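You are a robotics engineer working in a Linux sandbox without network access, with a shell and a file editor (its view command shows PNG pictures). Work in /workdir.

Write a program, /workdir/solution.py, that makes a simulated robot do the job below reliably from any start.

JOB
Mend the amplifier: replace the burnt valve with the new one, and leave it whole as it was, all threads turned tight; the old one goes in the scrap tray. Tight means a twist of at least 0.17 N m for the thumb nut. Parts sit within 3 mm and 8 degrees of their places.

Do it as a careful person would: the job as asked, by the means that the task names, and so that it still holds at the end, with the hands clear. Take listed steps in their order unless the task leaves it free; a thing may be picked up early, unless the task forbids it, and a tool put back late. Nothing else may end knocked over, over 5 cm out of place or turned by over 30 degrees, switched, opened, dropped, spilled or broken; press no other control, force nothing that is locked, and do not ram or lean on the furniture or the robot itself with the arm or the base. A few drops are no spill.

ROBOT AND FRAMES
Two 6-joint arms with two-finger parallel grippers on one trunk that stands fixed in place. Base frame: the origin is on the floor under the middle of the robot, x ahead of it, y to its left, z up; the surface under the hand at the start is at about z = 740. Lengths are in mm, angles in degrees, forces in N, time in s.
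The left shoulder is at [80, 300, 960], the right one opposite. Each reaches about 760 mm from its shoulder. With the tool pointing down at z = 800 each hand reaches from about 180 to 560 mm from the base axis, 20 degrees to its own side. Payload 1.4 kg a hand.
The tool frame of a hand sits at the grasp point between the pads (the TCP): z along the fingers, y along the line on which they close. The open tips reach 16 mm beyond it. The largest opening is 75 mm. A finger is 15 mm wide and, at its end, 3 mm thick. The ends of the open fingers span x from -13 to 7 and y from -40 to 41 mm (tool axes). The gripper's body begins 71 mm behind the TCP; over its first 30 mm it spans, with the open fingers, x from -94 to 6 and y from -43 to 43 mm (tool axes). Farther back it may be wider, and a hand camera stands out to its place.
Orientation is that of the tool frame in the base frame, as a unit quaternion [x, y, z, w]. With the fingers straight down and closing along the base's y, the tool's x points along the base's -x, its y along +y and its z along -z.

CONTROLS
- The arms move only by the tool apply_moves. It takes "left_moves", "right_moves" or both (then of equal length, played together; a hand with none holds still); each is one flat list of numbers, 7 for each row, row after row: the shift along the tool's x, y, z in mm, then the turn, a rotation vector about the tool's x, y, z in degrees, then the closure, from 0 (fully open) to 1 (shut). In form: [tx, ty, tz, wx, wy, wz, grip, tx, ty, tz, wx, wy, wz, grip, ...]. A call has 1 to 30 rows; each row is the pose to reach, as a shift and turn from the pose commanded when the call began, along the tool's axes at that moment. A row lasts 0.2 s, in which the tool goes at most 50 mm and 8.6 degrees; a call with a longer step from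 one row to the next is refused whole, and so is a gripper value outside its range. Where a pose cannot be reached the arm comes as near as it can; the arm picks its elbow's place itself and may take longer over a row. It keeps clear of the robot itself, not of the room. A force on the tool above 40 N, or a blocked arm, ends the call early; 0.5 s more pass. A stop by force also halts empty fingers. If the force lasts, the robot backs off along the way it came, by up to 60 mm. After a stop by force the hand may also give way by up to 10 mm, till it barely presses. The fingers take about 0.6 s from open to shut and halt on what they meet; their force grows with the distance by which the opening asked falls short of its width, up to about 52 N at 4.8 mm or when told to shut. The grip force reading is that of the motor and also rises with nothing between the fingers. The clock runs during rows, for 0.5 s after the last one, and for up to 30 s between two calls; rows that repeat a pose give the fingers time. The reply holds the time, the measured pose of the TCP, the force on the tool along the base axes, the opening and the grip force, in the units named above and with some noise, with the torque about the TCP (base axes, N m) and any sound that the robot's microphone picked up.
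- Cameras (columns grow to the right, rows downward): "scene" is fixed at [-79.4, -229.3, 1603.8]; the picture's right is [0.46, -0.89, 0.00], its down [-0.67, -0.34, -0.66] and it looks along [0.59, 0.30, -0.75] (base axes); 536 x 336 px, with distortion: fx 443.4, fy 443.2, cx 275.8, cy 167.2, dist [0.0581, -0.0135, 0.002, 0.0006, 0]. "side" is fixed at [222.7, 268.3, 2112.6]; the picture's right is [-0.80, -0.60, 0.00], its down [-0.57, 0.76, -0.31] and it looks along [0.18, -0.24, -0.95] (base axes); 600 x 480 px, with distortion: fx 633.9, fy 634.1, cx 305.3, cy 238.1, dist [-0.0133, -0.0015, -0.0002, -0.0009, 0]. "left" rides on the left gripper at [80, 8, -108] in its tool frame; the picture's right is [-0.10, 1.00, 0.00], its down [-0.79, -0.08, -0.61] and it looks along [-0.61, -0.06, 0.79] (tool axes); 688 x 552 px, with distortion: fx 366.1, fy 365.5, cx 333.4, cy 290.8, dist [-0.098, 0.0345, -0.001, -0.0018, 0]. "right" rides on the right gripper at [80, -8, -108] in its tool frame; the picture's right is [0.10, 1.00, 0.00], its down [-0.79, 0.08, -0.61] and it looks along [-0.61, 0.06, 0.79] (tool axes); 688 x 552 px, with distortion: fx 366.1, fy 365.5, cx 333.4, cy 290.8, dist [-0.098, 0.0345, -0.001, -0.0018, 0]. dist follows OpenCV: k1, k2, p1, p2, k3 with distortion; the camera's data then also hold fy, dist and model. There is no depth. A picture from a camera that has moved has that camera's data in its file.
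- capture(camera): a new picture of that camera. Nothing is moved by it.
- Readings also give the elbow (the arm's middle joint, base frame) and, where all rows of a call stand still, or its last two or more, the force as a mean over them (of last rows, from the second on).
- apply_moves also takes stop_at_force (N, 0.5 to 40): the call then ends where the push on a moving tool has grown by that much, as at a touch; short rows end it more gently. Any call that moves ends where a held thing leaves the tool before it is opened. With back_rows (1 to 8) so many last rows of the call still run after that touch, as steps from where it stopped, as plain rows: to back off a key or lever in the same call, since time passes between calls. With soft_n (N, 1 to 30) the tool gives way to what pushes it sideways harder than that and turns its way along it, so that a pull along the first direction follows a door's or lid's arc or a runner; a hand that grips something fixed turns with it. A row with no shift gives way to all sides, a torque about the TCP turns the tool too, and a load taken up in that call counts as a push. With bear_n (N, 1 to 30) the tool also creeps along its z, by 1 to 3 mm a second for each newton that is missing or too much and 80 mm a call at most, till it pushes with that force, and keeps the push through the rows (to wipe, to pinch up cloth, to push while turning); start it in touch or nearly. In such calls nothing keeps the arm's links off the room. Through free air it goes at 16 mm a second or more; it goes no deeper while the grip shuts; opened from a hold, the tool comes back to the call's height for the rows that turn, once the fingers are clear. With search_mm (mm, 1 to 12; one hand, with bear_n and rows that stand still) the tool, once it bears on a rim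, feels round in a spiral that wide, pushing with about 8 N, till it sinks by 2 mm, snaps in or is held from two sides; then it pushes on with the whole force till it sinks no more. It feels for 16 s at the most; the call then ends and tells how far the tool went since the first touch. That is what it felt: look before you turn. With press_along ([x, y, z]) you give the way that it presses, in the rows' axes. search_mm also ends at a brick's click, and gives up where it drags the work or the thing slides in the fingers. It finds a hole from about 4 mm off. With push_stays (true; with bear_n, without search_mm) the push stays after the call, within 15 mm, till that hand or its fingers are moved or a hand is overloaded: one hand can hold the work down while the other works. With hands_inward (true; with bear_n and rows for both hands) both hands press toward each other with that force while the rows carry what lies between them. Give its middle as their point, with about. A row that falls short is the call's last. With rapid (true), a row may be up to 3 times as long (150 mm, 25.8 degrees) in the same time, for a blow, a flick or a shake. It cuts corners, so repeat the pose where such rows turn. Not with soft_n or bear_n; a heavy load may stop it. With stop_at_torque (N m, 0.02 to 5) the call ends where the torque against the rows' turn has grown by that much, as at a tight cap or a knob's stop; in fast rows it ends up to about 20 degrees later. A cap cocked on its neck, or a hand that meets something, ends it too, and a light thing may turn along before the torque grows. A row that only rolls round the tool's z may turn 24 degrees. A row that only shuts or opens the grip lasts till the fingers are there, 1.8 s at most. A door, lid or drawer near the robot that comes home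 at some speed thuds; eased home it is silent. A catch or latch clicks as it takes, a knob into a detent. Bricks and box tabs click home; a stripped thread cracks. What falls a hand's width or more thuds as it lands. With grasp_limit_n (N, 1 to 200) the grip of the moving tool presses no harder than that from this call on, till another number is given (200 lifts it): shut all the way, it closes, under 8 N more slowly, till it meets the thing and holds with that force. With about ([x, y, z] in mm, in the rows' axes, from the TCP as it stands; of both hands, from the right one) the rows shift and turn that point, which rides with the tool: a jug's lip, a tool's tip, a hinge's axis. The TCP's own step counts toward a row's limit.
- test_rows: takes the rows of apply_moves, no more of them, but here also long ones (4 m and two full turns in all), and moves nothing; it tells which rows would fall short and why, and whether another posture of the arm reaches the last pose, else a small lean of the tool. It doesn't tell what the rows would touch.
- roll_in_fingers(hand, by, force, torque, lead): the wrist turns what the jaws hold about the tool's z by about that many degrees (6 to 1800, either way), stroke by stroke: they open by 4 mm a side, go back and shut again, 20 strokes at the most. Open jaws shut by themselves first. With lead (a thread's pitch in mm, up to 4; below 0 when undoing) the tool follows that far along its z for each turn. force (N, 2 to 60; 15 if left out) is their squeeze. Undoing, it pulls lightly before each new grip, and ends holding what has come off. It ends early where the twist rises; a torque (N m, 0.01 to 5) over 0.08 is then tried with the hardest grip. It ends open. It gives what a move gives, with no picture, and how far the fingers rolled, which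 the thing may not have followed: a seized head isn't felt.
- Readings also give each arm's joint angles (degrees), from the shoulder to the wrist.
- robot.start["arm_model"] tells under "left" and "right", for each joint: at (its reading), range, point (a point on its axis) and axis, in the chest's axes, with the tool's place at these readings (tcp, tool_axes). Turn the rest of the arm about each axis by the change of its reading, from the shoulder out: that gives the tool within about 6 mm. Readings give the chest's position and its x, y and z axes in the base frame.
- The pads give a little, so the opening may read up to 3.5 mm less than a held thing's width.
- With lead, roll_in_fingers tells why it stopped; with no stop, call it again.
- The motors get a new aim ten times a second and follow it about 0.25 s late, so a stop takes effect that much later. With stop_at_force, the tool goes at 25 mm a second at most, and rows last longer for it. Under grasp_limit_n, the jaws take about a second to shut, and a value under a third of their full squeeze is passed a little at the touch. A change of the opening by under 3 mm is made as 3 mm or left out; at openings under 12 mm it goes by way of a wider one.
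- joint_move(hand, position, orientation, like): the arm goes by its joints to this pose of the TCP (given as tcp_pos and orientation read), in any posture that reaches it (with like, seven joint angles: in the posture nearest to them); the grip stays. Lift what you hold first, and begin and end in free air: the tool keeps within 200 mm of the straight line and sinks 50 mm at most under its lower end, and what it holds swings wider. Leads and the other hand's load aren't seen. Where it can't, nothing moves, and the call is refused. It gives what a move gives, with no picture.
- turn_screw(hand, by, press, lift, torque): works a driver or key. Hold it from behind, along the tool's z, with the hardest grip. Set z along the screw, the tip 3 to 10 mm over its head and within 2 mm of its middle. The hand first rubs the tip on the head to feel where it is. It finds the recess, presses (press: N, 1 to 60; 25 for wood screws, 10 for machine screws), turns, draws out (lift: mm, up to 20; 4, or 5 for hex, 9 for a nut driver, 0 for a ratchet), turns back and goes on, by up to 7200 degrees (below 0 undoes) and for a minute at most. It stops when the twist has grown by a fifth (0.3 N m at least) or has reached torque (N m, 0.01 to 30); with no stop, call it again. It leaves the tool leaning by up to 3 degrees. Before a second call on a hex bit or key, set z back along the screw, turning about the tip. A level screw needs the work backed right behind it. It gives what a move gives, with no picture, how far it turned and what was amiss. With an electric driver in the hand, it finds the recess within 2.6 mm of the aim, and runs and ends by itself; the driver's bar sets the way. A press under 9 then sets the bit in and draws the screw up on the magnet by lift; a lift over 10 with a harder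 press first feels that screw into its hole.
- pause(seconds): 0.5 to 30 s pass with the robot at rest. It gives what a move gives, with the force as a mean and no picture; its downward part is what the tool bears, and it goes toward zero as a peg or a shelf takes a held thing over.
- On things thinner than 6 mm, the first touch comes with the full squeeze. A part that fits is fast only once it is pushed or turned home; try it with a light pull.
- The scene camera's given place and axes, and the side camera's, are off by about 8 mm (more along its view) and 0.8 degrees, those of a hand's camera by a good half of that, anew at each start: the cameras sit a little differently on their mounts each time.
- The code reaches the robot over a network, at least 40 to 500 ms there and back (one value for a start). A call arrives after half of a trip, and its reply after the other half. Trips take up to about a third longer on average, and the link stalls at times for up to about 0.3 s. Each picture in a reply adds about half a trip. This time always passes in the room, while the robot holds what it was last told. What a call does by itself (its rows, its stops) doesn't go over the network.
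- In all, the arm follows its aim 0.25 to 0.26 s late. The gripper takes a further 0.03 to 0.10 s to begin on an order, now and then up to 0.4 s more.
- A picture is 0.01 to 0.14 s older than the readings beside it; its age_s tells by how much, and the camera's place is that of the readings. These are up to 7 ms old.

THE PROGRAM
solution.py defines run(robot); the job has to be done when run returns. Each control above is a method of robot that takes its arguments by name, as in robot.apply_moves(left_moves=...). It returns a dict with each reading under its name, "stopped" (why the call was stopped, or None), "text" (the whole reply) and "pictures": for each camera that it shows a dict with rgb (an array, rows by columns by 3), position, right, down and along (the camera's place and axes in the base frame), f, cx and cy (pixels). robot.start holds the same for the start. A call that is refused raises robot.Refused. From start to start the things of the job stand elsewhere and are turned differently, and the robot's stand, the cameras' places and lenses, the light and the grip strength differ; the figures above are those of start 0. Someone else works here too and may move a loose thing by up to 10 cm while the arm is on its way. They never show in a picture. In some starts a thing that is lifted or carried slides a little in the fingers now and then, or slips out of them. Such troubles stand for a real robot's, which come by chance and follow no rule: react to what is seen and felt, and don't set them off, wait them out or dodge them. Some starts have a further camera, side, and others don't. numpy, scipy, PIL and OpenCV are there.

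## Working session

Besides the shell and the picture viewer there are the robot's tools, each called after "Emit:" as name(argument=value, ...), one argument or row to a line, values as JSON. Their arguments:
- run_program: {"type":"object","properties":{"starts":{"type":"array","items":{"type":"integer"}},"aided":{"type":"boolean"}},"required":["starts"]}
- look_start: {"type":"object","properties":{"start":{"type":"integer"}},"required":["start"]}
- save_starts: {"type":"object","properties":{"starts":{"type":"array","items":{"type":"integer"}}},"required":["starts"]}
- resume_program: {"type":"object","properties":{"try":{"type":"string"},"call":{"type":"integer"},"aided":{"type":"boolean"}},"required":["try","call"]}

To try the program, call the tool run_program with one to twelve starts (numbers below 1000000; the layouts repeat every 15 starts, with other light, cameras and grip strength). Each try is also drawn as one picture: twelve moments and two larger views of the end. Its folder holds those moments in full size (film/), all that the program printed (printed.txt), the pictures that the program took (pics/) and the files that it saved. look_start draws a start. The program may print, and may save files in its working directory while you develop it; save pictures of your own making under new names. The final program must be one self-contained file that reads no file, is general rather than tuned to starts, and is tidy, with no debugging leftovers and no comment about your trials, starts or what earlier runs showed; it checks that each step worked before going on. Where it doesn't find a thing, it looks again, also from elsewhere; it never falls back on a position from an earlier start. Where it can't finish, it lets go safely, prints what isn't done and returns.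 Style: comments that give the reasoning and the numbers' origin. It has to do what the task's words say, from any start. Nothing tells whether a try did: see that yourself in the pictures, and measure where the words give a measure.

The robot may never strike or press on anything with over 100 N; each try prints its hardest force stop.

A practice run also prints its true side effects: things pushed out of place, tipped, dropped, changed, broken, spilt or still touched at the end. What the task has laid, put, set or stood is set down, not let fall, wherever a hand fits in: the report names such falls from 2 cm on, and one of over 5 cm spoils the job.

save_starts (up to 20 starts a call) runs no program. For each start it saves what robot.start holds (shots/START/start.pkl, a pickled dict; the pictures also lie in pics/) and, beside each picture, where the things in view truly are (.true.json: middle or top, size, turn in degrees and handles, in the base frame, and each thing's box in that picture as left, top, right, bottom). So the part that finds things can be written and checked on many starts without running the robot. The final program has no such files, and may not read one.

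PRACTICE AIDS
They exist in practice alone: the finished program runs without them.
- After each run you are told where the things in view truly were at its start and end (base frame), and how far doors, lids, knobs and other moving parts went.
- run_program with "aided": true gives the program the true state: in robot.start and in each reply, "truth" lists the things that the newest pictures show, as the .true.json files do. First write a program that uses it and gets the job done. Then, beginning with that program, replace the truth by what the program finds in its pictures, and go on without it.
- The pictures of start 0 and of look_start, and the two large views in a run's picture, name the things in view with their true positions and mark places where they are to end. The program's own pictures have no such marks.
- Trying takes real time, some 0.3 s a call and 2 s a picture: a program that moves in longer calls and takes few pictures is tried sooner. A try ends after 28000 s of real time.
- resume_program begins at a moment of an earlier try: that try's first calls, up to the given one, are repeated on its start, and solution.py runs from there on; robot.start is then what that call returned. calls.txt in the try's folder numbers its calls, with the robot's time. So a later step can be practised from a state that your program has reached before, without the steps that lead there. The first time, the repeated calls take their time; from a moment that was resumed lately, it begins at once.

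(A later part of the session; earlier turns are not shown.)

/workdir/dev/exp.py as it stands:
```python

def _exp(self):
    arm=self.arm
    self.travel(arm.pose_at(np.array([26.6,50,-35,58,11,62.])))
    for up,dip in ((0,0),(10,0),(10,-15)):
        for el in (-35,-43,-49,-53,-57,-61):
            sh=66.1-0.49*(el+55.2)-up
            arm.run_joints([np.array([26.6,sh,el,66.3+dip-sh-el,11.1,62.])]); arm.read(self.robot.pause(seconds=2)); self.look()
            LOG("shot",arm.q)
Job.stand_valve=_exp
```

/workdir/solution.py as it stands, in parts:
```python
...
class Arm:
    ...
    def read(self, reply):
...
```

```bash
cd /workdir && sed -n 331,700p src/50_job.py; cat src/52_fallen.py
```

```text
        raise Trouble("the %s is nowhere to be seen" % next(t.name for t in missing if t not in self.things))

    def locate(self, thing):
        """Measure from near where a thing is now on the table; it may have been moved."""
        for _ in range(4):
            expected = apply(thing.pose, thing.middle)
            view = self.view_of(expected, thing, (200, 280))
            self.forget(thing)
            if (pose := self.spot(view, thing)) is None:
                if thing not in (self.stand, self.tray):
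                    return self.retrieve(thing)
                self.find(thing)
                continue
            thing.pose = pose
            self.things.append(thing)
            if norm((apply(pose, thing.middle) - expected)[:2]) < 25:
                return
        raise Trouble("the %s can't be made out" % thing.name)

    def on_amplifier(self, thing):
        return box_distance(apply(thing.pose, thing.middle), self.amp, (-130, 130, -38, 102, DECK, 930)) < 0

    def shift_amplifier(self, pose):
        """Correct its pose, and that of all that is on it."""
        for thing in self.things:
            if thing is not self.held and self.on_amplifier(thing):
                thing.pose = pose @ inv(self.amp) @ thing.pose
        self.amp = pose

    def near_chassis(self, view, pivot):
        """The amplifier's pose as it appears from the arm's present posture."""
        things = [self.cage, self.chassis] if self.seated(self.cage, self.amp) else [self.chassis]
        if not (found := self.match(view, things, [1.5, 1.5, 1.2, 0.2, 0.2, 0.3], apply(self.amp, pivot))):
            raise Trouble("the amplifier is not where it should be", self.chassis)
        return found.motion @ self.amp

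    def locate_amplifier(self):
        view = self.view_of(apply(self.amp, (0, 20, 925)), reach=(150, 230))
        found = find_amplifier(view, CHASSIS + (CAGE if self.seated(self.cage, self.amp) else INSIDE))
        LOG("  amp again", found, self.amp[:2, 3])
        if found and norm(found[:2] - self.amp[:2, 3]) > 6:
            self.shift_amplifier(placed(*found[:3]))
        self.shift_amplifier(self.near_chassis(view, (0, 0, 850)))

    def seated(self, thing, seat):
        """Is it known to stand in or on this seat, in whatever turn?"""
        off = apply(inv(seat), thing.pose[:3, 3])
        return (thing in self.things and thing is not self.held and between(thing.pose[:3, 2], UP) < 10
                and norm(off[:2]) < 6 and abs(off[2]) < 16)

    def free_places(self, thing, places):
        """The gap round a thing in each of some places on the table, to obstacles and to what isn't bare."""
        # A single cell that looks odd among bare ones is grain.
        bare = self.bare.reshape(len(np.unique(self.ground[:, 0])), -1).astype(np.uint8)
        gaps = 6 * cv2.distanceTransform(np.pad(cv2.medianBlur(bare, 3), 1), cv2.DIST_L2, 5)
        centres, radii = thing.balls()
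        points = np.einsum("nij,sj->nsi", (inv(self.room) @ places)[:, :2], np.c_[centres, np.ones(len(radii))])
        cells = np.clip(np.int32((points - self.ground[0, :2]) / 6 + 1.5), 0, np.array(gaps.shape) - 1)
        return np.minimum((gaps[cells[..., 0], cells[..., 1]] - radii).min(1), thing.room(places, self.obstacles(thing)))

    # -- choosing grips

    def rate(self, poses, thing, lift):
        """Merit of tool poses for taking or leaving a thing, with the ways back from there and up."""
        merit, obstacles = np.where(poses[..., 2, 2] < -0.3, 1.0, -9.0), self.obstacles(thing)
        for way in (poses, backed(poses), raised(poses, lift)):
            good = merit > -1
            if good.any():
                merit[good] = np.minimum(merit[good], self.arm.merit(way[good], obstacles, thing.opening))
        return merit

    def best_place(self, thing, grasp, places, lift, costs=0.0):
        """Of the places (arranged in any shape) for a thing that is held so, the best with its merit."""
        merit = self.rate(places @ inv(grasp), thing, lift) - costs
        best = np.unravel_index(merit.argmax(), merit.shape)
        return merit[best], places[best]

    def best_hold(self, thing, holds, hold_costs, places, lifts, place_costs=0.0):
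        """The best way to take a thing so that it can be put in one of the places, and its merit.
        holds: tool poses in the thing's frame; those in one row serve equally well for the places."""
        taking = self.rate(thing.pose @ holds, thing, lifts[0])
        best = -9.0, None
        useless = []    # holds like one that serves no place aren't tried
        for row in np.argsort(hold_costs - taking.max(1))[:150]:
            if taking[row].max() - hold_costs[row] <= max(best[0], -1):
                break
            hold = holds[row, taking[row].argmax()]
            if any(norm(rotvec(inv(other) @ hold)) < 13 and norm((other - hold)[:3, 3]) < 13 for other in useless):
                continue
            putting = self.best_place(thing, inv(hold), places, lifts[1], place_costs)[0]
            useless += [hold] * int(putting < -3)
            best = max(best, (min(taking[row].max(), putting) - hold_costs[row], hold), key=lambda b: b[0])
        LOG("  hold", thing.name, best[0], best[1] is not None and (best[1][:3, 3], best[1][:3, 2]))
        return best

    # -- handling

    def take(self, thing, centred=True):
        """Note that a thing is in the fingers.  Its round part then lies midway between the pads."""
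        grasp = inv(self.arm.pose) @ thing.pose
        point, axis = apply(grasp, thing.axle[0]), grasp[:3, :3] @ thing.axle[1]
        point = point - axis * (point @ axis)
        square = np.degrees(np.cross(axis, unit(axis * (1, 0, 1))))
        self.held, self.grasp = thing, motion(centred * np.r_[0, -point[1], 0, square], point) @ grasp
        self.arm.load = thing.load(self.grasp)
        self.press(-thing.weight)

    def press(self, force):
        """From the next move on, push the held thing down (or draw it up) with this force."""
        self.arm.effort = -force * UP, apply(self.grasp, self.held.middle)

    def let_go(self):
        self.held.pose = self.arm.pose @ self.grasp
        self.press(0)
        self.arm.relax()
        self.arm.open_to(self.held.opening)
        self.held, self.arm.load = None, []

    def rise(self, height, step=8.0):
        self.arm.line(raised(self.arm.pose, height), step, learn=False)

    def back_off(self):
        """Draw the open hand away from what it has let go, as far as the joints allow."""
        here = self.arm.pose
        for goal in (backed(here), raised(here, 35), backed(here, 25), raised(here, 20), backed(here, 10)):
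            if slack(self.arm.joints_for(blend(here, goal, 5))).min() > 0:
                return self.arm.line(goal, learn=False)

    def pick(self, thing, hold, force, turn=2.0):
        arm = self.arm
        arm.open_to(thing.opening)
        self.travel(backed(thing.pose @ hold))
        if self.seated(thing, self.socket):
            thing.pose = self.near_chassis(self.look(), SOCKET * UP) @ inv(self.amp) @ thing.pose
        else:
            self.confirm(thing, 2.5, turn)
        if norm((backed(thing.pose @ hold) - arm.pose)[:3, 3]) > 15:
            self.travel(backed(thing.pose @ hold))
        arm.approach(thing.pose @ hold, level=1.0, height=1.5, turn=1.5, tries=5)
        width = arm.grip(force)
        LOG("  grip", thing.name, width)
        if abs(width - thing.width) > 3.5:
            raise Trouble("the fingers missed the %s" % thing.name, thing)
        self.take(thing)

    def fetch(self, thing, holds, hold_costs, places, place_costs, force):
        """Take a loose thing so that it can be put in one of the places, and lift it clear of what is round it."""
        lift = max(885 - apply(thing.pose, thing.middle)[2], 30) if self.on_amplifier(thing) else 30
        merit, hold = self.best_hold(thing, holds, hold_costs, places, (lift, 30), place_costs)
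        if merit < -0.9:
            raise Trouble("no grip on the %s" % thing.name)
        self.pick(thing, hold, force)
        self.rise(lift)

    def check_grasp(self, plain=5):
        """See that the held thing lies in the fingers as it did.  It can only slide and turn between
        the pads.  One picture tells depth poorly, so a change counts only if it shows plainly."""
        thing, view, pose = self.held, self.look(), self.arm.pose
        if abs(self.arm.opening - thing.width) > 3.5:
            raise Trouble("the %s has slipped out of the fingers" % thing.name, thing)
        found = self.match(view, [thing], [3, 0.7, 3, 0.7, 4, 0.7], pose[:3, 3], pose[:3, :3])
        LOG("  truth", TRUE(self, thing))
        self.seen_pose = found.motion @ thing.pose if found else thing.pose
        if found and found.shift > plain:
            thing.pose = self.seen_pose
            self.take(thing, centred=plain > 0)
        return view

    def lower(self, place, force=2.0, within=5.0):
        """Bring the held thing straight down till it rests on its place."""
        for force in (force, 2 * force):
            self.press(force)
            self.rise(-2 - max(self.height_over(place), 0), step=2)
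            LOG("  lower", motion_of(self.arm.pose @ self.grasp @ inv(place), place[:3, 3]), self.arm.reply[self.arm.hand + "_contact_force"], TRUE(self, self.held))
            if self.height_over(place) < 1.5:
                return
        if self.height_over(place) > within:
            raise Trouble("the %s doesn't come down" % self.held.name)

    def set_down(self, place):
        """Put the held thing on something flat."""
        self.travel(raised(place, 30) @ inv(self.grasp))
        self.check_grasp()
        self.arm.approach(raised(place, 5) @ inv(self.grasp), level=1.2, height=2.5, turn=1.5, tries=3)
        self.lower(place, within=12)
        self.let_go()
        self.back_off()

    def insert(self, seat, entry, tip, play=1.2, turn=1.0, keyed=False):
        """Feel the held thing into or onto its seat, which its tip first meets from entry mm above.
        The fits take it from about play mm off, and pictures and joints are each good to about a
        millimetre; along a flat line of sight only to two or three.  So it is tried with a light touch,
        each time where the seat is then most likely to be."""
        arm, point = self.arm, apply(self.grasp, tip)
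        sight = unit(apply(seat, tip) - (arm.pose @ arm.mount)[:3, 3])
        along = unit(sight[:2])
        axes = np.array([along / np.clip(norm(sight[:2]) / abs(sight[2]), 1.3, 2.4), along[::-1] * (-1, 1) / 1.1])
        cells = np.mgrid[-7:7.1:0.25, -7:7.1:0.25].reshape(2, -1).T
        chance, drift = (1 + ((cells @ axes.T) ** 2).sum(1) / 5) ** -3.5, np.zeros(2)
        rim = entry + 2

        def offset():
            return apply(arm.pose, point) - apply(seat, tip)

        for _ in range(30):
            aim = cells[chance.argmax()] - drift
            arm.approach(frame((*aim, entry + 4)) @ seat @ inv(self.grasp), point, level=0.6, height=1.6, turn=turn, tries=4)
            # A plain drop leaves the joints at rest that could carry the tip sideways.
            start = offset()
            self.rise(entry - 2.5 - start[2], step=1.5)
            landed = offset()
            self.press(2.5)
            self.rise(-4, step=2)
            # On the rim the arm gives by up to 4 mm, so only half of the way in counts.
            if entry / 2 < offset()[2] < entry - 2.5:
                self.rise(-4, step=2)
            LOG("  peck", aim, start, landed, offset(), TRUE(self, self.held))
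            # A keyed thing that stands a little lower than on the rim has its spigot in, but not its pins.
            rim = max(rim, offset()[2])
            if offset()[2] < entry / 2 or keyed and offset()[2] < rim - 1.8 and self.find_key(seat, entry):
                return
            for place in (landed, offset()):
                chance *= 1 - 0.7 * np.exp(-((cells - place[:2]) ** 2).sum(1) / (2 * (0.72 * play) ** 2))
            drift += 0.4 * ((landed - start)[:2] - drift)
            self.press(-self.held.weight)
            self.rise(entry + 3 - offset()[2], step=2)
        raise Trouble("the %s doesn't go in" % self.held.name)

    def find_key(self, seat, entry):
        """Turn the pressed valve to and fro till it sinks.  Its pins go in from 4 degrees off, and
        the next pin is 45 degrees on."""
        start = self.arm.pose @ self.grasp
        for angle in (6, -6, 12, -12, 18, -18, 0):
            self.arm.line(start @ placed(0, 0, angle, -3) @ inv(self.grasp), step=4, learn=False)
            LOG("  key", angle, self.height_over(seat), TRUE(self, self.held))
            if self.height_over(seat) < entry - 4:
                self.grasp = self.grasp @ placed(0, 0, -angle)
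                return True
        return False

    def push(self, force):
        """Press the held thing down on what it has entered, leaving it free to follow sideways."""
        self.press(force)
        self.rise(-3, step=1)

    def height_over(self, place):
        return (self.arm.pose @ self.grasp - place)[2, 3]

    # -- getting to know the place

    def find_work(self):
        """The amplifier's rough place, from the fixed cameras or else from those of the hands."""
        for arm in self.arms.values():
            arm.sure = True    # the rough aim is near enough for a move that is a plain shift
            arm.line(raised(arm.pose, 985 - arm.pose[2, 3]), step=25, learn=False)
            arm.sure = False
        fixed = [camera for camera in self.robot.start["pictures"] if camera not in SIDE]
        found = [find_amplifier(View(self.robot.capture(camera=camera)["pictures"][camera]), CLOSED) for camera in fixed]
        for arm in self.arms.values():
            for yaw in (0, -35, -70):
                if not any(found):
                    arm.line(frame((280, 300 * SIDE[arm.hand], 1010), attitude(yaw * SIDE[arm.hand], 45)), step=25)
                    found.append(find_amplifier(arm.look(), CLOSED))
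        LOG("amp", found)
        if not any(found):
            raise Trouble("the amplifier is nowhere to be seen")
        self.amp = self.room = placed(*max(filter(None, found), key=lambda f: f[3])[:3])
        self.arm = min(self.arms.values(), key=lambda arm: norm(shoulder(arm.hand)[:2] - self.amp[:2, 3]))

    def calibrate(self):
        """Learn the arm's errors and the amplifier's place together, from pictures in varied postures."""
        arm, rough = self.arm, self.amp
        deviation = np.r_[arm.UNKNOWN, 18, 18, 3]
        # What no offset explains (flex and play) is about 0.4 mm and 0.1 degree.
        scatter = np.diag(np.array([0.4, 0.4, 0.45, 0.11, 0.11, 0.11]) ** 2)
        pivot = np.array([0, 0, 860.0])

        def seen_amp(q, x):
            return inv(arm.camera_pose(q, x[:-3])) @ rough @ placed(*x[-3:])

        def slopes(q, x):
            back = inv(seen_amp(q, x))
            return np.transpose([motion_of(back @ seen_amp(q, x + d), pivot) for d in 0.01 * np.eye(len(x))]) / 0.01

        x, covariance, sightings, pictures = 0 * deviation, np.diag(deviation ** 2), [], []
        rng = np.random.default_rng(0)
        for _ in range(18):
            if len(sightings) >= 10 and (mount := finger_tips(arm, view, pictures)) is not None:
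                arm.mount = mount
                self.room = self.chassis.pose = self.cage.pose = self.amp
                self.old.pose = self.socket
                for nut, side in zip(self.nuts, (1, -1)):
                    nut.pose = self.stud(side)
                self.things = [self.chassis, self.cage, self.old, *self.nuts]
                return
            # Of some postures that show the amplifier above the fingers, take the one that tells most.
            poses = []
            for _ in range(500):
                out = bearing(self.amp[:2, 3] - shoulder(arm.hand)[:2])
                R = attitude(out + rng.uniform(-95, 95), rng.uniform(-5, 45), rng.uniform(-30, 30)) @ arm.mount[:3, :3]
                ray = R @ (rng.uniform(-0.15, 0.15), rng.uniform(-0.45, -0.3), 1)
                eye = apply(self.amp, (rng.uniform(-40, 40), 15, 850)) - rng.uniform(190, 260) * ray
                poses.append(frame(eye, R) @ inv(arm.mount))
            qs, gap = arm.joints_for(poses), 30 if sightings else 55
            good = np.flatnonzero((arm.clearance(qs, self.obstacles()) > gap) & (slack(qs) > 5) & (strain(qs) == 0)
                                  & ((poses @ arm.mount)[:, 2, 3] > 960))[:25]
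            gains = [np.linalg.slogdet((J := slopes(qs[i], x)) @ covariance @ J.T + scatter)[1]
                     - 0.002 * np.abs(qs[i] - arm.q).max() for i in good]
            arm.travel(poses[good[np.argmax(gains)]], self.obstacles(), gap - 5)
            view, q = arm.look(), arm.joints
            pictures.append(view.rgb)
            # Fit in the amplifier's frame, where the pose's uncertainty is known.
            view.pose = inv(seen_amp(q, x))
            J = slopes(q, x)
            spread = np.linalg.cholesky(J @ covariance @ J.T + 6 * scatter)
            found = fit(view, [Body(CLOSED + SLOTS)], spread, pivot)
            LOG("cal", q.round(), found and (round(found.quality, 2), round(found.support), found.z))
            SHOW("cal", view, found)
            if not found or found.quality < 0.3 or found.support < 60:
                continue
            sightings.append((q, seen_amp(q, x) @ found.motion, inv(inv(found.information + 1e-3 * np.eye(6)) + scatter)))
            for _ in range(3):
                H, g = np.diag(deviation ** -2.0), -x / deviation ** 2
                for q, seen, weight in sightings:
                    J, miss = slopes(q, x), motion_of(inv(seen_amp(q, x)) @ seen, pivot)
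                    weight = weight / (1 + miss @ weight @ miss / 30) if len(sightings) > 3 else weight
                    H, g = H + J.T @ weight @ J, g + J.T @ weight @ miss
                covariance = inv(H)
                x = x + covariance @ g
            arm.errors, self.amp = x[:-3], rough @ placed(*x[-3:])
            LOG("   x", x, np.array([motion_of(inv(seen_amp(q, x)) @ seen, pivot) for q, seen, _ in sightings]).std(0))
        raise Trouble("could not measure the arm against the amplifier")


    # -- things that have fallen

    def colour_map(self, view, thing):
        """An image that is 1 where a picture's colour may be the thing's, 0 where it can't, and a half
        where that can't be told.  The cage is grey, a nut is brass, a valve is unlike what it covers."""
        colours = view.features[1::3, 1::3].reshape(-1, 3)
        pixels = np.mgrid[1:view.width:3, 1:view.height:3].T
        rays = view.rays(pixels)
        depth, face = cast(self.things, view.eye, rays)
        shown = (view.hidden[1::3, 1::3].ravel() == 0) & self.over_table(view.eye + depth[:, None] * rays)
        if (shown & (face == 0)).sum() < 100:
            raise NoView("the table is hidden")
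        _, red, yellow = (colours - np.median(colours[shown & (face == 0)], 0)).T
        if thing is self.cage:
            like = -(red + yellow + 0.4) / 0.3
        elif thing in self.nuts:
            like = (yellow - red - 0.15) / 0.15
            for nut in set(self.nuts) & set(self.things):
                like[norm(np.cross(rays, apply(nut.pose, NUT_HEAD) - view.eye), axis=1) < 17] = 0
        else:
            like = np.full(len(face), 0.5)
            for index in np.unique(face[shown & (face >= 0)]):
                part = shown & (face == index)
                like[part] = norm((colours[part] - np.median(colours[part], 0)) * (0.6, 1, 1), axis=1) / 0.15 - 1.5
        like = np.where(shown, np.clip(like, 0, 1), 0.5).reshape(pixels.shape[:2])
        return cv2.resize(np.float32(like), (view.width, view.height))

    def resting_places(self, thing, target):
        """For each attitude of a thing: the places of its middle, if it is let down on the known
        things at each point of a grid round the target."""
        cell = 2 * thing.step
        inner, count = int(140 / cell), int(280 / cell)
        grid = target + cell * np.moveaxis(np.mgrid[-count:count, -count:count, :1], 0, -1)[:, :, 0]
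        sky = target + 1e5 * UP
        rays = unit(grid.reshape(-1, 3) - sky)
        height = np.float32(sky[2] + cast(self.things, sky, rays)[0] * rays[:, 2]).reshape(grid.shape[:2])
        centres, radii = thing.balls()
        width = 2 * int(0.7 * radii.min() / cell) + 1
        height = cv2.dilate(height, cv2.getStructuringElement(cv2.MORPH_ELLIPSE, (width, width)))
        corners = np.vstack([part[1] for part in thing.fixed_edges])
        i, j = (np.array(np.nonzero(self.over_table(grid[inner:-inner, inner:-inner]))) + inner)
        for R in thing.attitudes():
            offsets = (centres - thing.middle) @ R.T
            under = radii - offsets[:, 2]
            # The spheres tell what it rests on; its edges tell better how low it reaches.
            under += ((thing.middle - corners) @ R[2]).max() - under.max()
            di, dj = np.int32(np.round(offsets[:, :2].T / cell))[..., None]
            yield R, np.c_[grid[i, j, :2], (height[i + di, j + dj] + under[:, None]).max(0)]

    def guess_poses(self, view, thing, target, colours):
        """The likeliest poses of a fallen thing: those in which it covers its colours and lies on edges."""
        centres, guesses = thing.balls()[0] - thing.middle, {True: [], False: []}
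        for R, places in self.resting_places(thing, target):
            places = places[view.sample(colours, view.project(places)) > 0.4]
            if len(places):
                places = places[view.sample(colours, view.project(places[:, None] + centres @ R.T)).mean(1) > 0.6]
            # Places that lie near each other share one outline.
            blocks = (places - target + 50) // (100, 100, 40)
            for block in np.unique(blocks, axis=0):
                near = places[(blocks == block).all(1)]
                middle = near[norm(near - near.mean(0), axis=1).argmin()]
                outline = Outline(view, [Body(thing.solids, tool_at(middle, R, thing.middle), 2 * thing.step)], self.things, 50)
                if len(outline.points) > 8:
                    score = view.edge_score(view.project(outline.points + (near - middle)[:, None]), outline.gradients(), 2)
                    pose = tool_at(near[score.argmax()], R, thing.middle)
                    guesses[thing.is_level(pose)].append((-score.max() / np.sqrt(len(outline.points)), pose))
        return [pose for level, count in ((True, 5), (False, 8))
                for _, pose in sorted(guesses[level], key=lambda guess: guess[0])[:count]]

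    def weigh(self, view, colours, thing, pose, covariance):
        """Fit a guess to a picture.  Returns how well it is borne out, and its new pose and covariance."""
        middle = apply(pose, thing.middle)
        body = Body(thing.solids, pose, thing.step)
        found = fit(view, [body], np.linalg.cholesky(covariance), middle, self.things)
        if not found:
            return 0.0, pose, covariance
        body.pose = found.motion @ pose
        # With little of the outline in view, a good match means little.
        quality = found.support / max(found.seen.sum(), 0.6 * len(Outline(view, [body], border=300).points), 12)
        inside = thing.inner_points() @ body.pose[:3, :3].T + body.pose[:3, 3]
        share = view.sample(colours, view.project(inside)).mean()
        LOG("   weigh", apply(inv(self.amp), apply(body.pose, thing.middle)).round(), round(between(body.pose[:3, 2], UP)), thing.is_level(pose), quality, share)
        SHOW("weigh", view, found)
        # A second picture is taken from another posture, which is good to a millimetre or so.
        return quality * min(share / 0.6, 1), body.pose, inv(inv(covariance) + found.information) + np.diag([1.5] * 3 + [0.1] * 3)

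    def free_seats(self, thing):
        """The seats into which a thing may have dropped."""
        if thing is self.cage:
            return [self.amp]
        seats, kin = ([self.stud(1), self.stud(-1)], self.nuts) if thing in self.nuts else ([self.hole, self.socket], (self.old, self.new))
        return [seat for seat in seats if not any(self.seated(other, seat) for other in kin)]

    def look_for(self, thing, target):
        """Seek a fallen thing round a place, and make sure of it from a second side."""
        view = self.view_of(target, reach=(190, 270))
        colours = self.colour_map(view, thing)
        # Lying level is likelier than leaning on something, and it fits less readily by chance.
        guesses = [(pose, [3, 3, 1.5, 1, 1, 5], 1.15) if thing.is_level(pose) else (pose, [3, 3, 5, 7, 7, 7], 1)
                   for pose in self.guess_poses(view, thing, target, colours)]
        guesses += [(raised(seat, 6), [3, 3, 7, 3, 3, 2], 1.15) for seat in self.free_seats(thing)]
        first = [(odds, *self.weigh(view, colours, thing, pose, np.diag(np.square(spread, dtype=float))))
                 for pose, spread, odds in guesses]
        first = sorted([f for f in first if f[1] > thing.least], key=lambda f: -f[0] * f[1])
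        if not first:
            return None
        middle, eye = apply(first[0][2], thing.middle), view.eye

        def apart(eyes):
            rays = unit(eyes - middle)
            return np.minimum(np.degrees(np.arccos(rays @ unit(eye - middle))), 40) + 30 * rays[:, 2]

        view = self.view_of(middle, reach=(150, 230), worth=apart)
        colours, best = self.colour_map(view, thing), (0, None)
        for odds, before, pose, covariance in first[:6]:
            quality, pose, _ = self.weigh(view, colours, thing, pose, covariance)
            if quality > 0.8 * thing.least and odds * (before + quality) > best[0]:
                best = odds * (before + quality), pose
        return best[1]

    def retrieve(self, thing):
        """Find a thing that has fallen or been moved, beginning where it was last."""
        self.lose(thing)
        last = apply(thing.pose, thing.middle)
        below = last - cast(self.things, last, -UP[None])[0] * UP if last[2] > TABLE else last
        places = apply(self.room, [(x, y, TABLE) for x, y in TABLE_SPOTS] + [(x, 40, DECK) for x in (-70, 70)])
        for target in [below, *places[np.argsort(norm(places - below, axis=1))]]:
            with suppress(NoView):
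                if (pose := self.look_for(thing, target + 15 * UP)) is not None:
                    # The cage looks the same either way round, and is to stay as it was.
                    flipped = thing is self.cage and pose[:3, 0] @ thing.pose[:3, 0] < 0
                    thing.pose, self.lost = pose @ placed(0, 0, 180 * flipped), None
                    LOG("  retrieved", thing.name, apply(inv(self.amp), apply(pose, thing.middle)), TRUE(self, thing))
                    return self.things.append(thing)
        raise Trouble("the %s is nowhere to be seen" % thing.name)
```

```bash
cd /workdir && cat src/55_valves.py src/60_nuts.py
```

```text
    def survey(self):
        self.find(self.stand, self.tray, self.new)

    # -- the valves
    # The new valve lies on the table.  No grip that reaches it there fits between the other valves, so
    # it is taken aslant, stood in the block, and taken again from above.

    @staticmethod
    def valve_holds(pitches, heights, depths=(8,)):
        """Rows of grips across a valve's glass, in all turns about it, and the figures of each row.
        At pitch 0 the fingers point along the valve to its foot; its axis passes the tool at z = depth."""
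        figures = np.array([(p, h, d) for p in pitches for h in heights for d in depths], float)
        holds = [tool_at(h * UP, attitude(0, p), (-2, 0, d)) for p, h, d in figures]
        return turned(np.eye(4), 6) @ np.array(holds)[:, None], figures.T

    def lying_holds(self, valve):
        """Grips from above on a valve that lies on or leans against something, and their costs."""
        pitches = [*range(-140, -59, 10), *range(55, 126, 10), *(() if valve.is_level(valve.pose) else range(-45, 46, 15))]
        holds, (_, height, depth) = self.valve_holds(pitches, (9, 30, 42, 54), (8, 11, 14))
        holds = holds[:, np.abs((valve.pose @ holds)[0, :, 2, 1]) < 0.65].reshape(-1, 1, 4, 4)
        return holds, np.repeat((depth - 8) / 25 + np.abs(height - 30) / 200, len(holds) // len(depth))

    def upending_hold(self):
        holds, (pitch, _, _) = self.valve_holds((-60, -52, -45, 53, 59, 65), (42, 54))
        # With a pitch below 0 the camera looks along the valve and sees little of its foot.
        return self.best_hold(self.new, holds, 0.25 * (pitch < 0), turned(self.hole, 6), (30, 25))

    def lay_out_valve(self):
        """Lay the new valve in the open, if possible turned so that it can be upended."""
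        valve, out = self.new, self.outward(self.amp[:, 3])
        self.note_bare(self.view_of(apply(self.room, (-60, -190, TABLE)), reach=(260, 360)))
        places = np.array([lying(*apply(self.room, (x, y, 0))[:2], out + yaw)
                           for x in range(-300, 130, 20) for y in range(-260, -80, 20) for yaw in range(0, 360, 20)])
        places = self.rng.permutation(places[self.free_places(valve, places) > 25])
        if not len(places):
            raise Trouble("no room for the new valve")
        upending = self.valve_holds([59], [54])[0][0]
        costs = np.clip(0.7 - self.rate(places @ upending[(places[0] @ upending)[:, 2, 2].argmin()], valve, 30), 0, 0.7)
        some = np.r_[np.argsort(costs, kind="stable")[:50], np.arange(len(places))[-30:]]
        # It may be laid down rolled a little, as the grip needs.
        rolls = np.array([0, -15, 15, -30, 30])
        places = places[some, None] @ np.array([placed(0, 0, roll) for roll in rolls])
        costs = costs[some, None] + np.abs(rolls) / 200
        self.fetch(valve, *self.lying_holds(valve), places, costs, 25)
        self.check_grasp()
        self.set_down(self.best_place(valve, self.grasp, places, 30, costs)[1])

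    def pick_lying_valve(self):
        for _ in range(4):
            if self.on_table(self.new):
                self.locate(self.new)
            merit, hold = self.upending_hold()
            if merit > 0.3 and self.on_table(self.new):
                self.pick(self.new, hold, 30)
                self.rise(30)
                self.check_grasp()
                return
            self.lay_out_valve()
        raise Trouble("the new valve can't be upended")

    def stand_valve(self):
        valve = self.new
        if self.seated(valve, self.hole):
            return self.confirm(valve, 2, 0)
        if self.held and self.best_place(valve, self.grasp, turned(self.hole, 4), 25)[0] < -0.5:
            self.put_down()
        if not self.held:
            self.pick_lying_valve()
        seat = self.best_place(valve, self.grasp, turned(self.hole, 4), 25)[1]
        self.travel(raised(seat, SPIGOT + 20) @ inv(self.grasp))
        self.arm.line(raised(seat, SPIGOT + 7) @ inv(self.grasp), step=3)
        found = self.match(self.check_grasp(), [self.stand], [1.5, 1.5, 0.8, 0.2, 0.2, 1], self.hole[:3, 3])
        seat = frame(apply(found.motion if found else np.eye(4), self.hole[:3, 3]), seat[:3, :3])
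        self.insert(seat, PINS, (0, 0, -PINS))
        self.lower(seat)
        self.let_go()
        valve.pose = seat
        self.back_off()
        self.unseen[:] = True
        self.confirm(valve, 1.5, 0)

    def tray_places(self):
        """Poses of a valve in the tray, as flat as may be, and what its fall from each of them costs."""
        places, falls = [], []
        for tilt in (55, 65, 75, 85):
            for yaw in (-36, -18, 0, 18, 36, 144, 162, 180, 198, 216):
                for spare in (1, 7):
                    # The lower edge of the base is lowest; the middle comes to rest 16 mm above the floor.
                    height = 32 * np.cos(np.radians(tilt)) + 15.5 * np.sin(np.radians(tilt)) + spare
                    R = rot(z=90 + yaw) @ rot(y=tilt)
                    middle = (TRAY_FLOOR + height) * UP - heading(90 + yaw) * (4 + 32 * (1 - np.sin(np.radians(tilt))))
                    places.append(self.tray.pose @ tool_at(middle, R, VALVE_MIDDLE))
                    falls.append(height - 15.5 + abs(wrap(2 * yaw)) / 20)
        return turned(places, 12), np.array(falls)[:, None] / 30

    def pulling_hold(self):
        holds, (pitch, _, _) = self.valve_holds(range(-35, 56, 10), (46, 56))
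        places, costs = self.tray_places()
        return self.best_hold(self.old, holds, np.abs(pitch - 12) / 500, places, (30, 30), costs)

    def pull_valve(self):
        valve, arm = self.old, self.arm
        merit, hold = self.pulling_hold()
        if merit < -0.9:
            raise Trouble("no grip on the burnt valve")
        self.pick(valve, hold, 35, turn=0.1)
        seat = valve.pose
        for force in range(4, 33, 3):
            self.press(-force)
            self.rise(4, step=2)
            LOG("  pull", force, motion_of(arm.pose @ self.grasp @ inv(seat), seat[:3, 3]), arm.reply[arm.hand + "_contact_force"], arm.opening, TRUE(self, valve))
            if self.height_over(seat) > 7:
                break
        else:
            raise Trouble("the burnt valve doesn't come out")
        self.press(-valve.weight)
        arm.line(raised(seat, 35) @ inv(self.grasp), step=4, learn=False)
        self.check_grasp()

    def tray_is_filled(self):
        """Under 5 % of the empty tray's floor are dark and not yellow; a burnt valve makes that 20 %."""
        self.locate(self.tray)
        view = self.look()
        pixels = view.project(apply(self.tray.pose, np.mgrid[-34:35:1, -56:57:1, 755:756].reshape(3, -1).T))
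        colours = view.sample(view.smooth, pixels)[view.shows(pixels)]
        if len(colours) < 0.7 * len(pixels):
            raise Trouble("the tray is hidden")
        light, (_, red, green) = colours[:, :2].mean(1), features(colours).T
        share = np.mean((light < 0.75 * np.percentile(light, 60)) & (green - red < 0.3))
        LOG("  tray filled", share, len(colours))
        SHOW("tray", view, None)
        return share > 0.1

    def scrap_valve(self):
        valve = self.old
        if self.scrapped:
            return
        if not self.held:
            self.locate(self.tray)
            if self.seated(valve, self.socket):
                self.pull_valve()
            else:
                self.fetch(valve, *self.lying_holds(valve), *self.tray_places(), 35)
        places, costs = self.tray_places()
        place = self.best_place(valve, self.grasp, places, 30, costs)[1]
        LOG("  tray place", between(place[:3, 2], UP), apply(inv(self.tray.pose), apply(place, VALVE_MIDDLE)))
        self.set_down(place)
        LOG("  scrapped", TRUE(self, valve))
        self.lose(valve)
        self.regain()
        if not self.scrapped:
            raise Trouble("the burnt valve is not in the tray")

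    def note_line(self, view, seen_pose):
        """Turn the new valve's model so that its line is where the picture shows it."""
        angle, shown = white_line(view, seen_pose)
        self.unseen &= ~shown
        if angle is not None:
            self.new.pose = self.new.pose @ placed(0, 0, angle)
            LOG("  line noted", TRUE(self, self.new))
        return angle is not None

    def find_line(self):
        """Look at the standing valve from the sides that the arm can reach, till its line shows."""
        valve, seen = self.new, None
        if self.unseen.sum() < 20:
            self.unseen[:] = True
        for _ in range(4):
            def worth(eyes):
                gain = (sides_shown(valve.pose, eyes) & self.unseen).sum(1)
                return (gain >= 15) * (gain + aslant(valve, eyes))
            try:
                view = self.view_of(apply(valve.pose, (0, 0, 15)), valve, (140, 200), worth)
            except Trouble:
                break
            seen = bool(seen)
            if found := self.match(view, [valve], [2, 2, 1, 0.2, 0.2, 0], valve.pose[:3, 3]):
                valve.pose, seen = found.motion @ valve.pose, True
                if self.note_line(view, valve.pose):
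                    self.unseen[:] = True
                    return True
        if seen is False:
            self.unseen[:] = True
            raise Trouble("the new valve is not where it should be", valve)
        # Till it is seen, take it to be in the middle of the hidden side.
        angle = round(np.degrees(np.angle(self.unseen @ np.exp(1j * np.radians(np.arange(360))))))
        valve.pose, self.unseen = valve.pose @ placed(0, 0, angle), np.roll(self.unseen, -angle)
        return False

    def turn_valve(self):
        """Turn the standing valve's line toward the robot, as far as the arm can in one go."""
        valve, arm = self.new, self.arm
        holds, (pitch, _, _) = self.valve_holds(range(0, 61, 10), (54,))
        holds, costs = holds.reshape(-1, 1, 4, 4), np.repeat(pitch / 300, holds.shape[1])
        seat, wanted = valve.pose, wrap(self.outward(valve.pose[:, 3]) - 90 - bearing(valve.pose[:2, 0]))
        for angle in np.sign(wanted) * np.arange(min(abs(wanted), 120), 0, -20):
            way = np.array([seat @ placed(0, 0, a) for a in np.linspace(0, angle, 12)])
            merit = self.rate(way[[0, 4, 8, 11], None, None] @ holds, valve, 5).min(0)[:, 0] - costs
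            if merit.max() > 0.1:
                LOG("  turn", wanted, angle, merit.max())
                self.pick(valve, holds[merit.argmax(), 0], 20, turn=0)
                seat = valve.pose
                arm.follow([seat @ placed(0, 0, a, 1) @ inv(self.grasp) for a in np.linspace(0, angle, 24)], learn=False)
                self.lower(seat)
                self.let_go()
                valve.pose = seat @ placed(0, 0, angle)
                return self.back_off()
        raise Trouble("the new valve can't be turned")

    def pick_standing_valve(self):
        holds, (pitch, _, _) = self.valve_holds(range(-10, 51, 10), (48, 56))
        # It is best if the camera sees the line, and if the fingers point along the valve.
        line = np.abs(wrap(np.arange(0, 360, 6) - 90))
        costs = (np.abs(pitch - 15)[:, None] / 200 + np.clip(line - 40, 0, 30) / 100).ravel()
        for _ in range(7):
            if self.find_line():
                merit, hold = self.best_hold(self.new, holds.reshape(-1, 1, 4, 4), costs, self.socket[None], (25, 30))
                if merit > 0.1:
                    self.pick(self.new, hold, 40, turn=0)
                    return self.rise(25, step=4)
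            self.turn_valve()
        raise Trouble("no grip on the new valve that brings its line to the dot")

    def fit_valve(self):
        valve, arm = self.new, self.arm
        if self.fitted:
            return
        if self.held and self.best_place(valve, self.grasp, self.socket[None], 30)[0] < -0.5 or not (
                self.held or self.seated(valve, self.hole) or self.seated(valve, self.socket)):
            self.stand_valve()
        if not self.held:
            self.pick_standing_valve()
            self.check_grasp()
        self.travel(raised(self.socket, SPIGOT + 20) @ inv(self.grasp))
        arm.line(raised(self.socket, SPIGOT + 9) @ inv(self.grasp), step=3)
        view = self.check_grasp()
        if self.note_line(view, self.seen_pose):
            self.take(valve)
        seat = raised(self.near_chassis(view, SOCKET * UP), SOCKET)
        self.insert(seat, PINS, (0, 0, -PINS), keyed=True)
        # It clicks at about 20 N, and at that the glass creeps in any but the hardest grip.
        arm.heard = ""
        arm.grip(55)
        for force in (8, 15, 20, 24, 27):
            self.push(force)
            LOG("  push", force, motion_of(arm.pose @ self.grasp @ inv(seat), seat[:3, 3]), arm.reply[arm.hand + "_contact_force"], arm.opening, TRUE(self, valve))
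            if "snap" in arm.heard or "click" in arm.heard:
                break
        else:
            raise Trouble("the new valve doesn't click")
        self.let_go()
        valve.pose, self.fitted = seat, True
        self.back_off()

    # -- the nuts
    # The far nut is out of reach with the fingers straight down, so they are pitched forward and the
    # hand swings about the stud in strokes.

    NUT_POINT = np.array([-0.5, 0, 10])    # between the tips, which then stay 2.5 mm above the cage
    NUT_PITCH = 20
    NUT_FORCE = 25

    def nut_hold(self, head, yaw):
        return tool_at(head, attitude(self.outward(head) + yaw, self.NUT_PITCH), self.NUT_POINT)

    def swing(self, head):
        """Half the widest stroke that the joints allow."""
        for half in range(90, 20, -5):
            poses = [self.nut_hold(head + dz * UP, yaw) for yaw in np.linspace(-half, half, 9) for dz in (0, 35)]
            if slack(self.arm.joints_for(poses)).min() > 4:
                return half
        raise Trouble("a nut is out of reach")

    def sweep(self, head, start, end, lift=lambda share: 0):
        """Poses of a stroke; lift gives the height over the head for each share of it."""
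        shares = np.linspace(0, 1, int(abs(end - start) / 7.5) + 2)[1:]
        return [self.nut_hold(head + lift(s) * UP, start + s * (end - start)) for s in shares]

    def reach_nut(self, nut, end):
        """Bring the open fingers round a nut on its stud, at one end (1 or -1) of the strokes.
        Returns the nut's head and the yaw there."""
        head = apply(nut.pose, NUT_HEAD)
        yaw = end * self.swing(head)
        self.arm.open_to(nut.opening)
        self.travel(self.nut_hold(head + 35 * UP, yaw))
        view = self.look()
        nut.pose = self.near_chassis(view, apply(inv(self.amp), head)) @ inv(self.amp) @ nut.pose
        if found := self.match(view, [nut], [0.4, 0.4, 1, 0, 0, 0], head):
            nut.pose = found.motion @ nut.pose
        head = apply(nut.pose, NUT_HEAD)
        self.arm.approach(self.nut_hold(head, yaw), self.NUT_POINT, level=1.5, turn=3)
        return head, yaw

    def grip_nut(self, nut, force):
        if abs(self.arm.grip(force) - nut.width) > 2.5:
            raise Trouble("the fingers missed a nut")

    def swing_back(self, nut, head, yaw):
        """Open and go back to the stroke's start, a little higher so that the tips don't drag."""
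        self.arm.open_to(nut.opening)
        self.arm.follow(self.sweep(head, -yaw, yaw, lambda s: min(4, 20 * (1 - s))))
        self.arm.settle(self.nut_hold(head, yaw), self.NUT_POINT, level=2, height=3, turn=3, tries=3)

    def comes_off(self, head, start, end):
        """A stroke that ends with a pull of 9 mm.  On its thread the nut lets the hand follow by 3."""
        arm = self.arm
        low = np.r_[head[:2], apply(arm.pose, self.NUT_POINT)[2]]
        pull = [self.nut_hold(low + dz * UP, end) for dz in (3, 6, 9)]
        arm.follow(self.sweep(low, start, end) + pull, learn=False)
        LOG("stroke", apply(arm.pose, self.NUT_POINT) - low, arm.opening)
        return apply(arm.pose, self.NUT_POINT)[2] > low[2] + 5

    def unscrew(self, nut):
        head, yaw = self.reach_nut(nut, -1)
        self.tight = [other for other in self.tight if other is not nut]
        # The thread has a pitch of 1 mm and lets go after a little over six turns.
        for _ in range(9 * 180 // -yaw):
            self.grip_nut(nut, self.NUT_FORCE)
            if self.comes_off(head, yaw, -yaw):
                nut.pose = frame(apply(self.arm.pose, self.NUT_POINT) - NUT_HEAD)
                self.take(nut)
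                return self.rise(20)
            head[2] -= yaw / 180
            nut.pose = raised(nut.pose, -yaw / 180)
            self.swing_back(nut, head, yaw)
        raise Trouble("a nut doesn't come off")

    def nut_holds(self):
        """Grips across a nut's head from all sides, and their costs.  The first is the one for screwing."""
        figures = np.array([(pitch, depth) for depth in (0, 3, 5) for pitch in range(0, 360, 15)])
        holds = [tool_at(NUT_HEAD, attitude(0, self.NUT_PITCH + pitch), self.NUT_POINT + depth * UP) for pitch, depth in figures]
        return turned(np.eye(4), 10) @ np.array(holds)[:, None], figures[:, 1] / 25 + np.abs(wrap(figures[:, 0])) / 900

    def screwing_hold(self, nut):
        holds = self.nut_holds()[0][0]
        merit = self.rate(nut.pose @ holds, nut, 30)
        return merit.max(), holds[merit.argmax()]

    def nut_places(self, nut, count):
        """The best free places for a nut and their costs: near by, and out of the cage's way.  Where a
        grip can't stand it upright, it is laid on its rim with the head to the robot, for the next."""
        spots = np.mgrid[-240:241:15, -230:60:15, TABLE:TABLE + 1].reshape(3, -1).T
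        places = np.array([frame(place) for place in apply(self.room, spots)])
        gaps = self.free_places(nut, places)
        costs = (np.maximum(40 - gaps, 0) / 60 + np.maximum(-110 - spots[:, 1], 0) / 250
                 + norm(places[:, :2, 3] - nut.pose[:2, 3], axis=1) / 1000)
        good = [i for i in np.argsort(costs) if gaps[i] > 15][:count]
        if not good:
            raise Trouble("no room for a nut")
        on_rim = [tool_at(11.85 * UP, rot(z=self.outward(places[good[0], :, 3]) + yaw) @ rot(y=-90), NUT_HEAD) for yaw in (-40, 0, 40)]
        costs = costs[good, None] - costs[good[0]] + (0, 0.5, 0.5, 0.5)
        return turned(places[good, None] @ np.array([np.eye(4), *on_rim]), 15), costs[..., None]

    def park_nut(self, nut):
        """Stand a nut on the open table, from the hand or from wherever it has fallen."""
        for _ in range(5):
            if not self.held:
                if nut not in self.things:
                    self.retrieve(nut)
                if self.on_table(nut) and self.screwing_hold(nut)[0] > 0.1:
                    return
                self.note_bare(self.view_of(apply(self.room, (0, -130, TABLE)), reach=(260, 360)))
                holds, costs = self.nut_holds()
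                self.fetch(nut, holds.reshape(-1, 1, 4, 4), np.repeat(costs, holds.shape[1]), *self.nut_places(nut, 16), 35)
            self.check_grasp()
            self.put_down()
            self.confirm(nut, 2, 2)
            LOG("  parked", apply(inv(self.amp), nut.pose[:3, 3]), TRUE(self, nut))
        raise Trouble("a nut can't be stood up")

    def remove_nut(self, nut, side):
        if self.seated(nut, self.stud(side)):
            self.note_bare(self.view_of(apply(self.room, (60 * side, -130, TABLE)), reach=(260, 360)))
            self.unscrew(nut)
        self.park_nut(nut)

    def start_nut(self, nut, side):
        """Take a nut from the table, slip it over a stud and turn it onto the thread."""
        arm = self.arm
        self.park_nut(nut)
        self.pick(nut, self.screwing_hold(nut)[1], 40, turn=0)
        self.rise(25)
        seat = raised(self.stud(side), THREAD)
        seat = seat @ placed(0, 0, self.outward(seat[:, 3]) + 180 - bearing((seat @ inv(self.grasp))[:2, 0]))
        self.travel(raised(seat, STUD_LEAD + 25) @ inv(self.grasp))
        arm.line(raised(seat, STUD_LEAD + 14) @ inv(self.grasp), step=3)
        view = self.check_grasp(plain=0)
        seat = self.near_chassis(view, (side * STUD_X, 0, STUD_TOP)) @ inv(self.amp) @ seat
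        self.insert(seat, STUD_LEAD, (0, 0, 0), play=0.8)
        self.lower(seat)
        head, end = apply(arm.pose, self.NUT_POINT), -self.swing(apply(seat, NUT_HEAD))
        arm.follow(self.sweep(head, 0, end + 5), learn=False)
        self.press(-nut.weight)
        if self.comes_off(head, end + 5, end):
            raise Trouble("a nut doesn't take the thread")
        self.let_go()
        nut.pose = raised(self.stud(side), THREAD + end / 360)
        self.back_off()

    def screw_down(self, nut):
        """Run a nut down and tighten it, till the twist is 0.28 N m above that of the free strokes.
        That is the 0.17 N m asked for and well over twice the scatter of the joints' friction.
        The fingers slip round the knurled head at about 0.01 N m for each newton of grip, which
        limits the twist; it swells and ebbs every 30 degrees, so it is read every 8."""
        arm = self.arm
        head, yaw = self.reach_nut(nut, 1)
        free, force, down = [], 40, self.amp[2, 3] + CAGE_TOP
        for _ in range(10 * 180 // yaw):
            near = nut.pose[2, 3] < down + 2 and len(free) >= 3
            self.grip_nut(nut, force if near else 20)
            marks = np.r_[yaw, np.arange(32 * near, -1, -8) - yaw]
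            for start, end in zip(marks, marks[1:]):
                arm.follow(self.sweep(head, start, end), learn=False)
                if not near:
                    free.append(arm.twist)
                twist = arm.twist - np.median(free)
                LOG("  down", end, force, nut.pose[2, 3], apply(arm.pose, self.NUT_POINT) - head, arm.opening, twist, TRUE(self, nut))
                if near and twist >= 0.28:
                    arm.relax()
                    arm.open_to(nut.opening)
                    nut.pose = raised(nut.pose, down - nut.pose[2, 3])
                    self.tight.append(nut)
                    self.back_off()
                    return print("a nut is tight at %.2f N m" % twist)
                force += 2 * (near and twist > 0.1)
            drop = min(yaw / 180, nut.pose[2, 3] - down)
            head[2] -= drop
            nut.pose = raised(nut.pose, -drop)
            self.swing_back(nut, head, yaw)
        raise Trouble("a nut doesn't get tight")

    def replace_nut(self, nut, side):
        if not self.seated(nut, self.stud(side)):
            self.start_nut(nut, side)
        if nut not in self.tight:
            self.screw_down(nut)

    # -- the cage
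    # Its lower edge has to rise 109 mm to clear the studs.

    CAGE_LIFT = 125

    def cage_holds(self):
        most = 30 if self.cage.is_level(self.cage.pose) else 60
        tilts = np.array([(end, pitch, lean) for end in (0, 180) for pitch in range(-10, 51, 10) for lean in range(-most, most + 1, 10)])
        holds = [tool_at(HANDLE, attitude(*tilt), (-2, 0, 6)) for tilt in tilts]
        return np.array(holds)[:, None], norm(tilts[:, 1:] * (1, 1.5), axis=1) / (5 * most)

    def cage_places(self):
        """Free places in front of the amplifier; the narrower, the more they cost."""
        places = np.array([self.room @ placed(x, y, yaw, TABLE - DECK) for x in range(-150, 200, 25)
                           for y in range(-270, -100, 20) for yaw in range(-60, 61, 15)])
        gaps = self.free_places(self.cage, places)
        LOG("  cage places", np.sort(gaps)[::-1][[0, 20, 100]])
        good = np.argsort(-gaps)[:150]
        good = good[gaps[good] > 20]
        if not len(good):
            raise Trouble("no room for the cage")
        return places[good], np.maximum(60 - gaps[good], 0) / 60

    def carry_cage(self, place):
        """Straight up by the handle from where it is, righting it on the way, and level across to above a place."""
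        arm, start = self.arm, self.arm.pose @ self.grasp
        above = tool_at(np.r_[apply(start, HANDLE)[:2], HANDLE[2] + self.CAGE_LIFT], rot(z=bearing(start[:2, 0])), HANDLE)
        arm.line(above @ inv(self.grasp), step=7, learn=False)
        arm.line(raised(place, self.CAGE_LIFT - place[2, 3]) @ inv(self.grasp), step=15, learn=False)

    def cage_hold(self, places, costs=0.0):
        lifts = self.CAGE_LIFT + HANDLE[2] - apply(self.cage.pose, HANDLE)[2], self.CAGE_LIFT - places[0, 2, 3]
        merit, hold = self.best_hold(self.cage, *self.cage_holds(), places, lifts, costs)
        if merit < -0.9:
            raise Trouble("no grip on the cage")
        return hold

    def park_cage(self):
        """Stand it on the open table, from the amplifier, from the hand or from wherever it has fallen."""
        cage = self.cage
        if not self.held:
            if self.on_table(cage) and cage.room(cage.pose, self.chassis.boxes()) > 20:
                return
            self.note_bare(self.view_of(apply(self.room, (0, -190, TABLE)), reach=(260, 360)))
            self.pick(cage, self.cage_hold(*self.cage_places()), 50, turn=0.6)
        self.closed = False
        places, costs = self.cage_places()
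        place = self.best_place(cage, self.grasp, places, self.CAGE_LIFT + DECK - TABLE, costs)[1]
        LOG("  cage place", apply(inv(self.amp), place[:3, 3]), wrap(bearing(place[:2, 0]) - bearing(self.amp[:2, 0])))
        self.carry_cage(place)
        self.arm.line(raised(place, 30) @ inv(self.grasp), step=15, learn=False)
        self.set_down(place)
        self.confirm(cage, 2, 1)
        LOG("  parked", TRUE(self, cage))

    def lower_cage(self):
        cage, arm = self.cage, self.arm
        self.park_cage()
        hold = self.cage_hold(self.amp[None])
        # The cage will hide the chassis, so measure that first, from where the hand is going to be.
        arm.open_to(FULL_OPENING)
        self.travel(raised(self.amp, 25) @ hold)
        self.shift_amplifier(self.near_chassis(self.look(), (0, 0, 850)))
        self.pick(cage, hold, 50, turn=1)
        self.carry_cage(self.amp)
        self.check_grasp()
        entry = STUD_TOP - CAGE_TOP + 2
        arm.line(raised(self.amp, entry + 12) @ inv(self.grasp), step=6, learn=False)
        self.check_grasp(plain=0)
        self.insert(self.amp, entry, CAGE_TOP * UP, turn=0.35)
        self.lower(self.amp, 4, within=3)
        self.let_go()
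        cage.pose = self.amp
        self.back_off()

    def replace_cage(self):
        # If it has slipped, it may have dropped home by itself; on a stud's tip that end is 15 mm higher.
        ends = apply(inv(self.amp) @ self.cage.pose, [(x, 0, CAGE_TOP) for x in (-STUD_X, STUD_X)])
        if self.held or norm(ends - [(x, 0, CAGE_TOP) for x in (-STUD_X, STUD_X)], axis=1).max() > 5:
            self.lower_cage()
        self.confirm(self.cage, 1, 0.3)
        self.cage.pose, self.closed = self.amp, True
        LOG("  cage on", TRUE(self, self.cage))
```

```bash
cd /workdir && python3 build.py && python3 -c "import ast;ast.parse(open('solution.py').read())" && cat dev/lg.sh
```

```text
#!/bin/bash
# lg.sh RUNPREFIX [from-step] : filtered logs
for d in /workdir/runs/$1*; do echo "=== $(basename $d)"; awk -v k="${2:-0}" '/STEP/{if($4>=k)p=1} p' $d/log.txt | grep -v -e ' cal ' -e '    x ' -e settle -e stroke -e tips $3 | sed 's/np.float64//g; s/array//g; s/  */ /g' | cut -c1-${W:-190}; done
```

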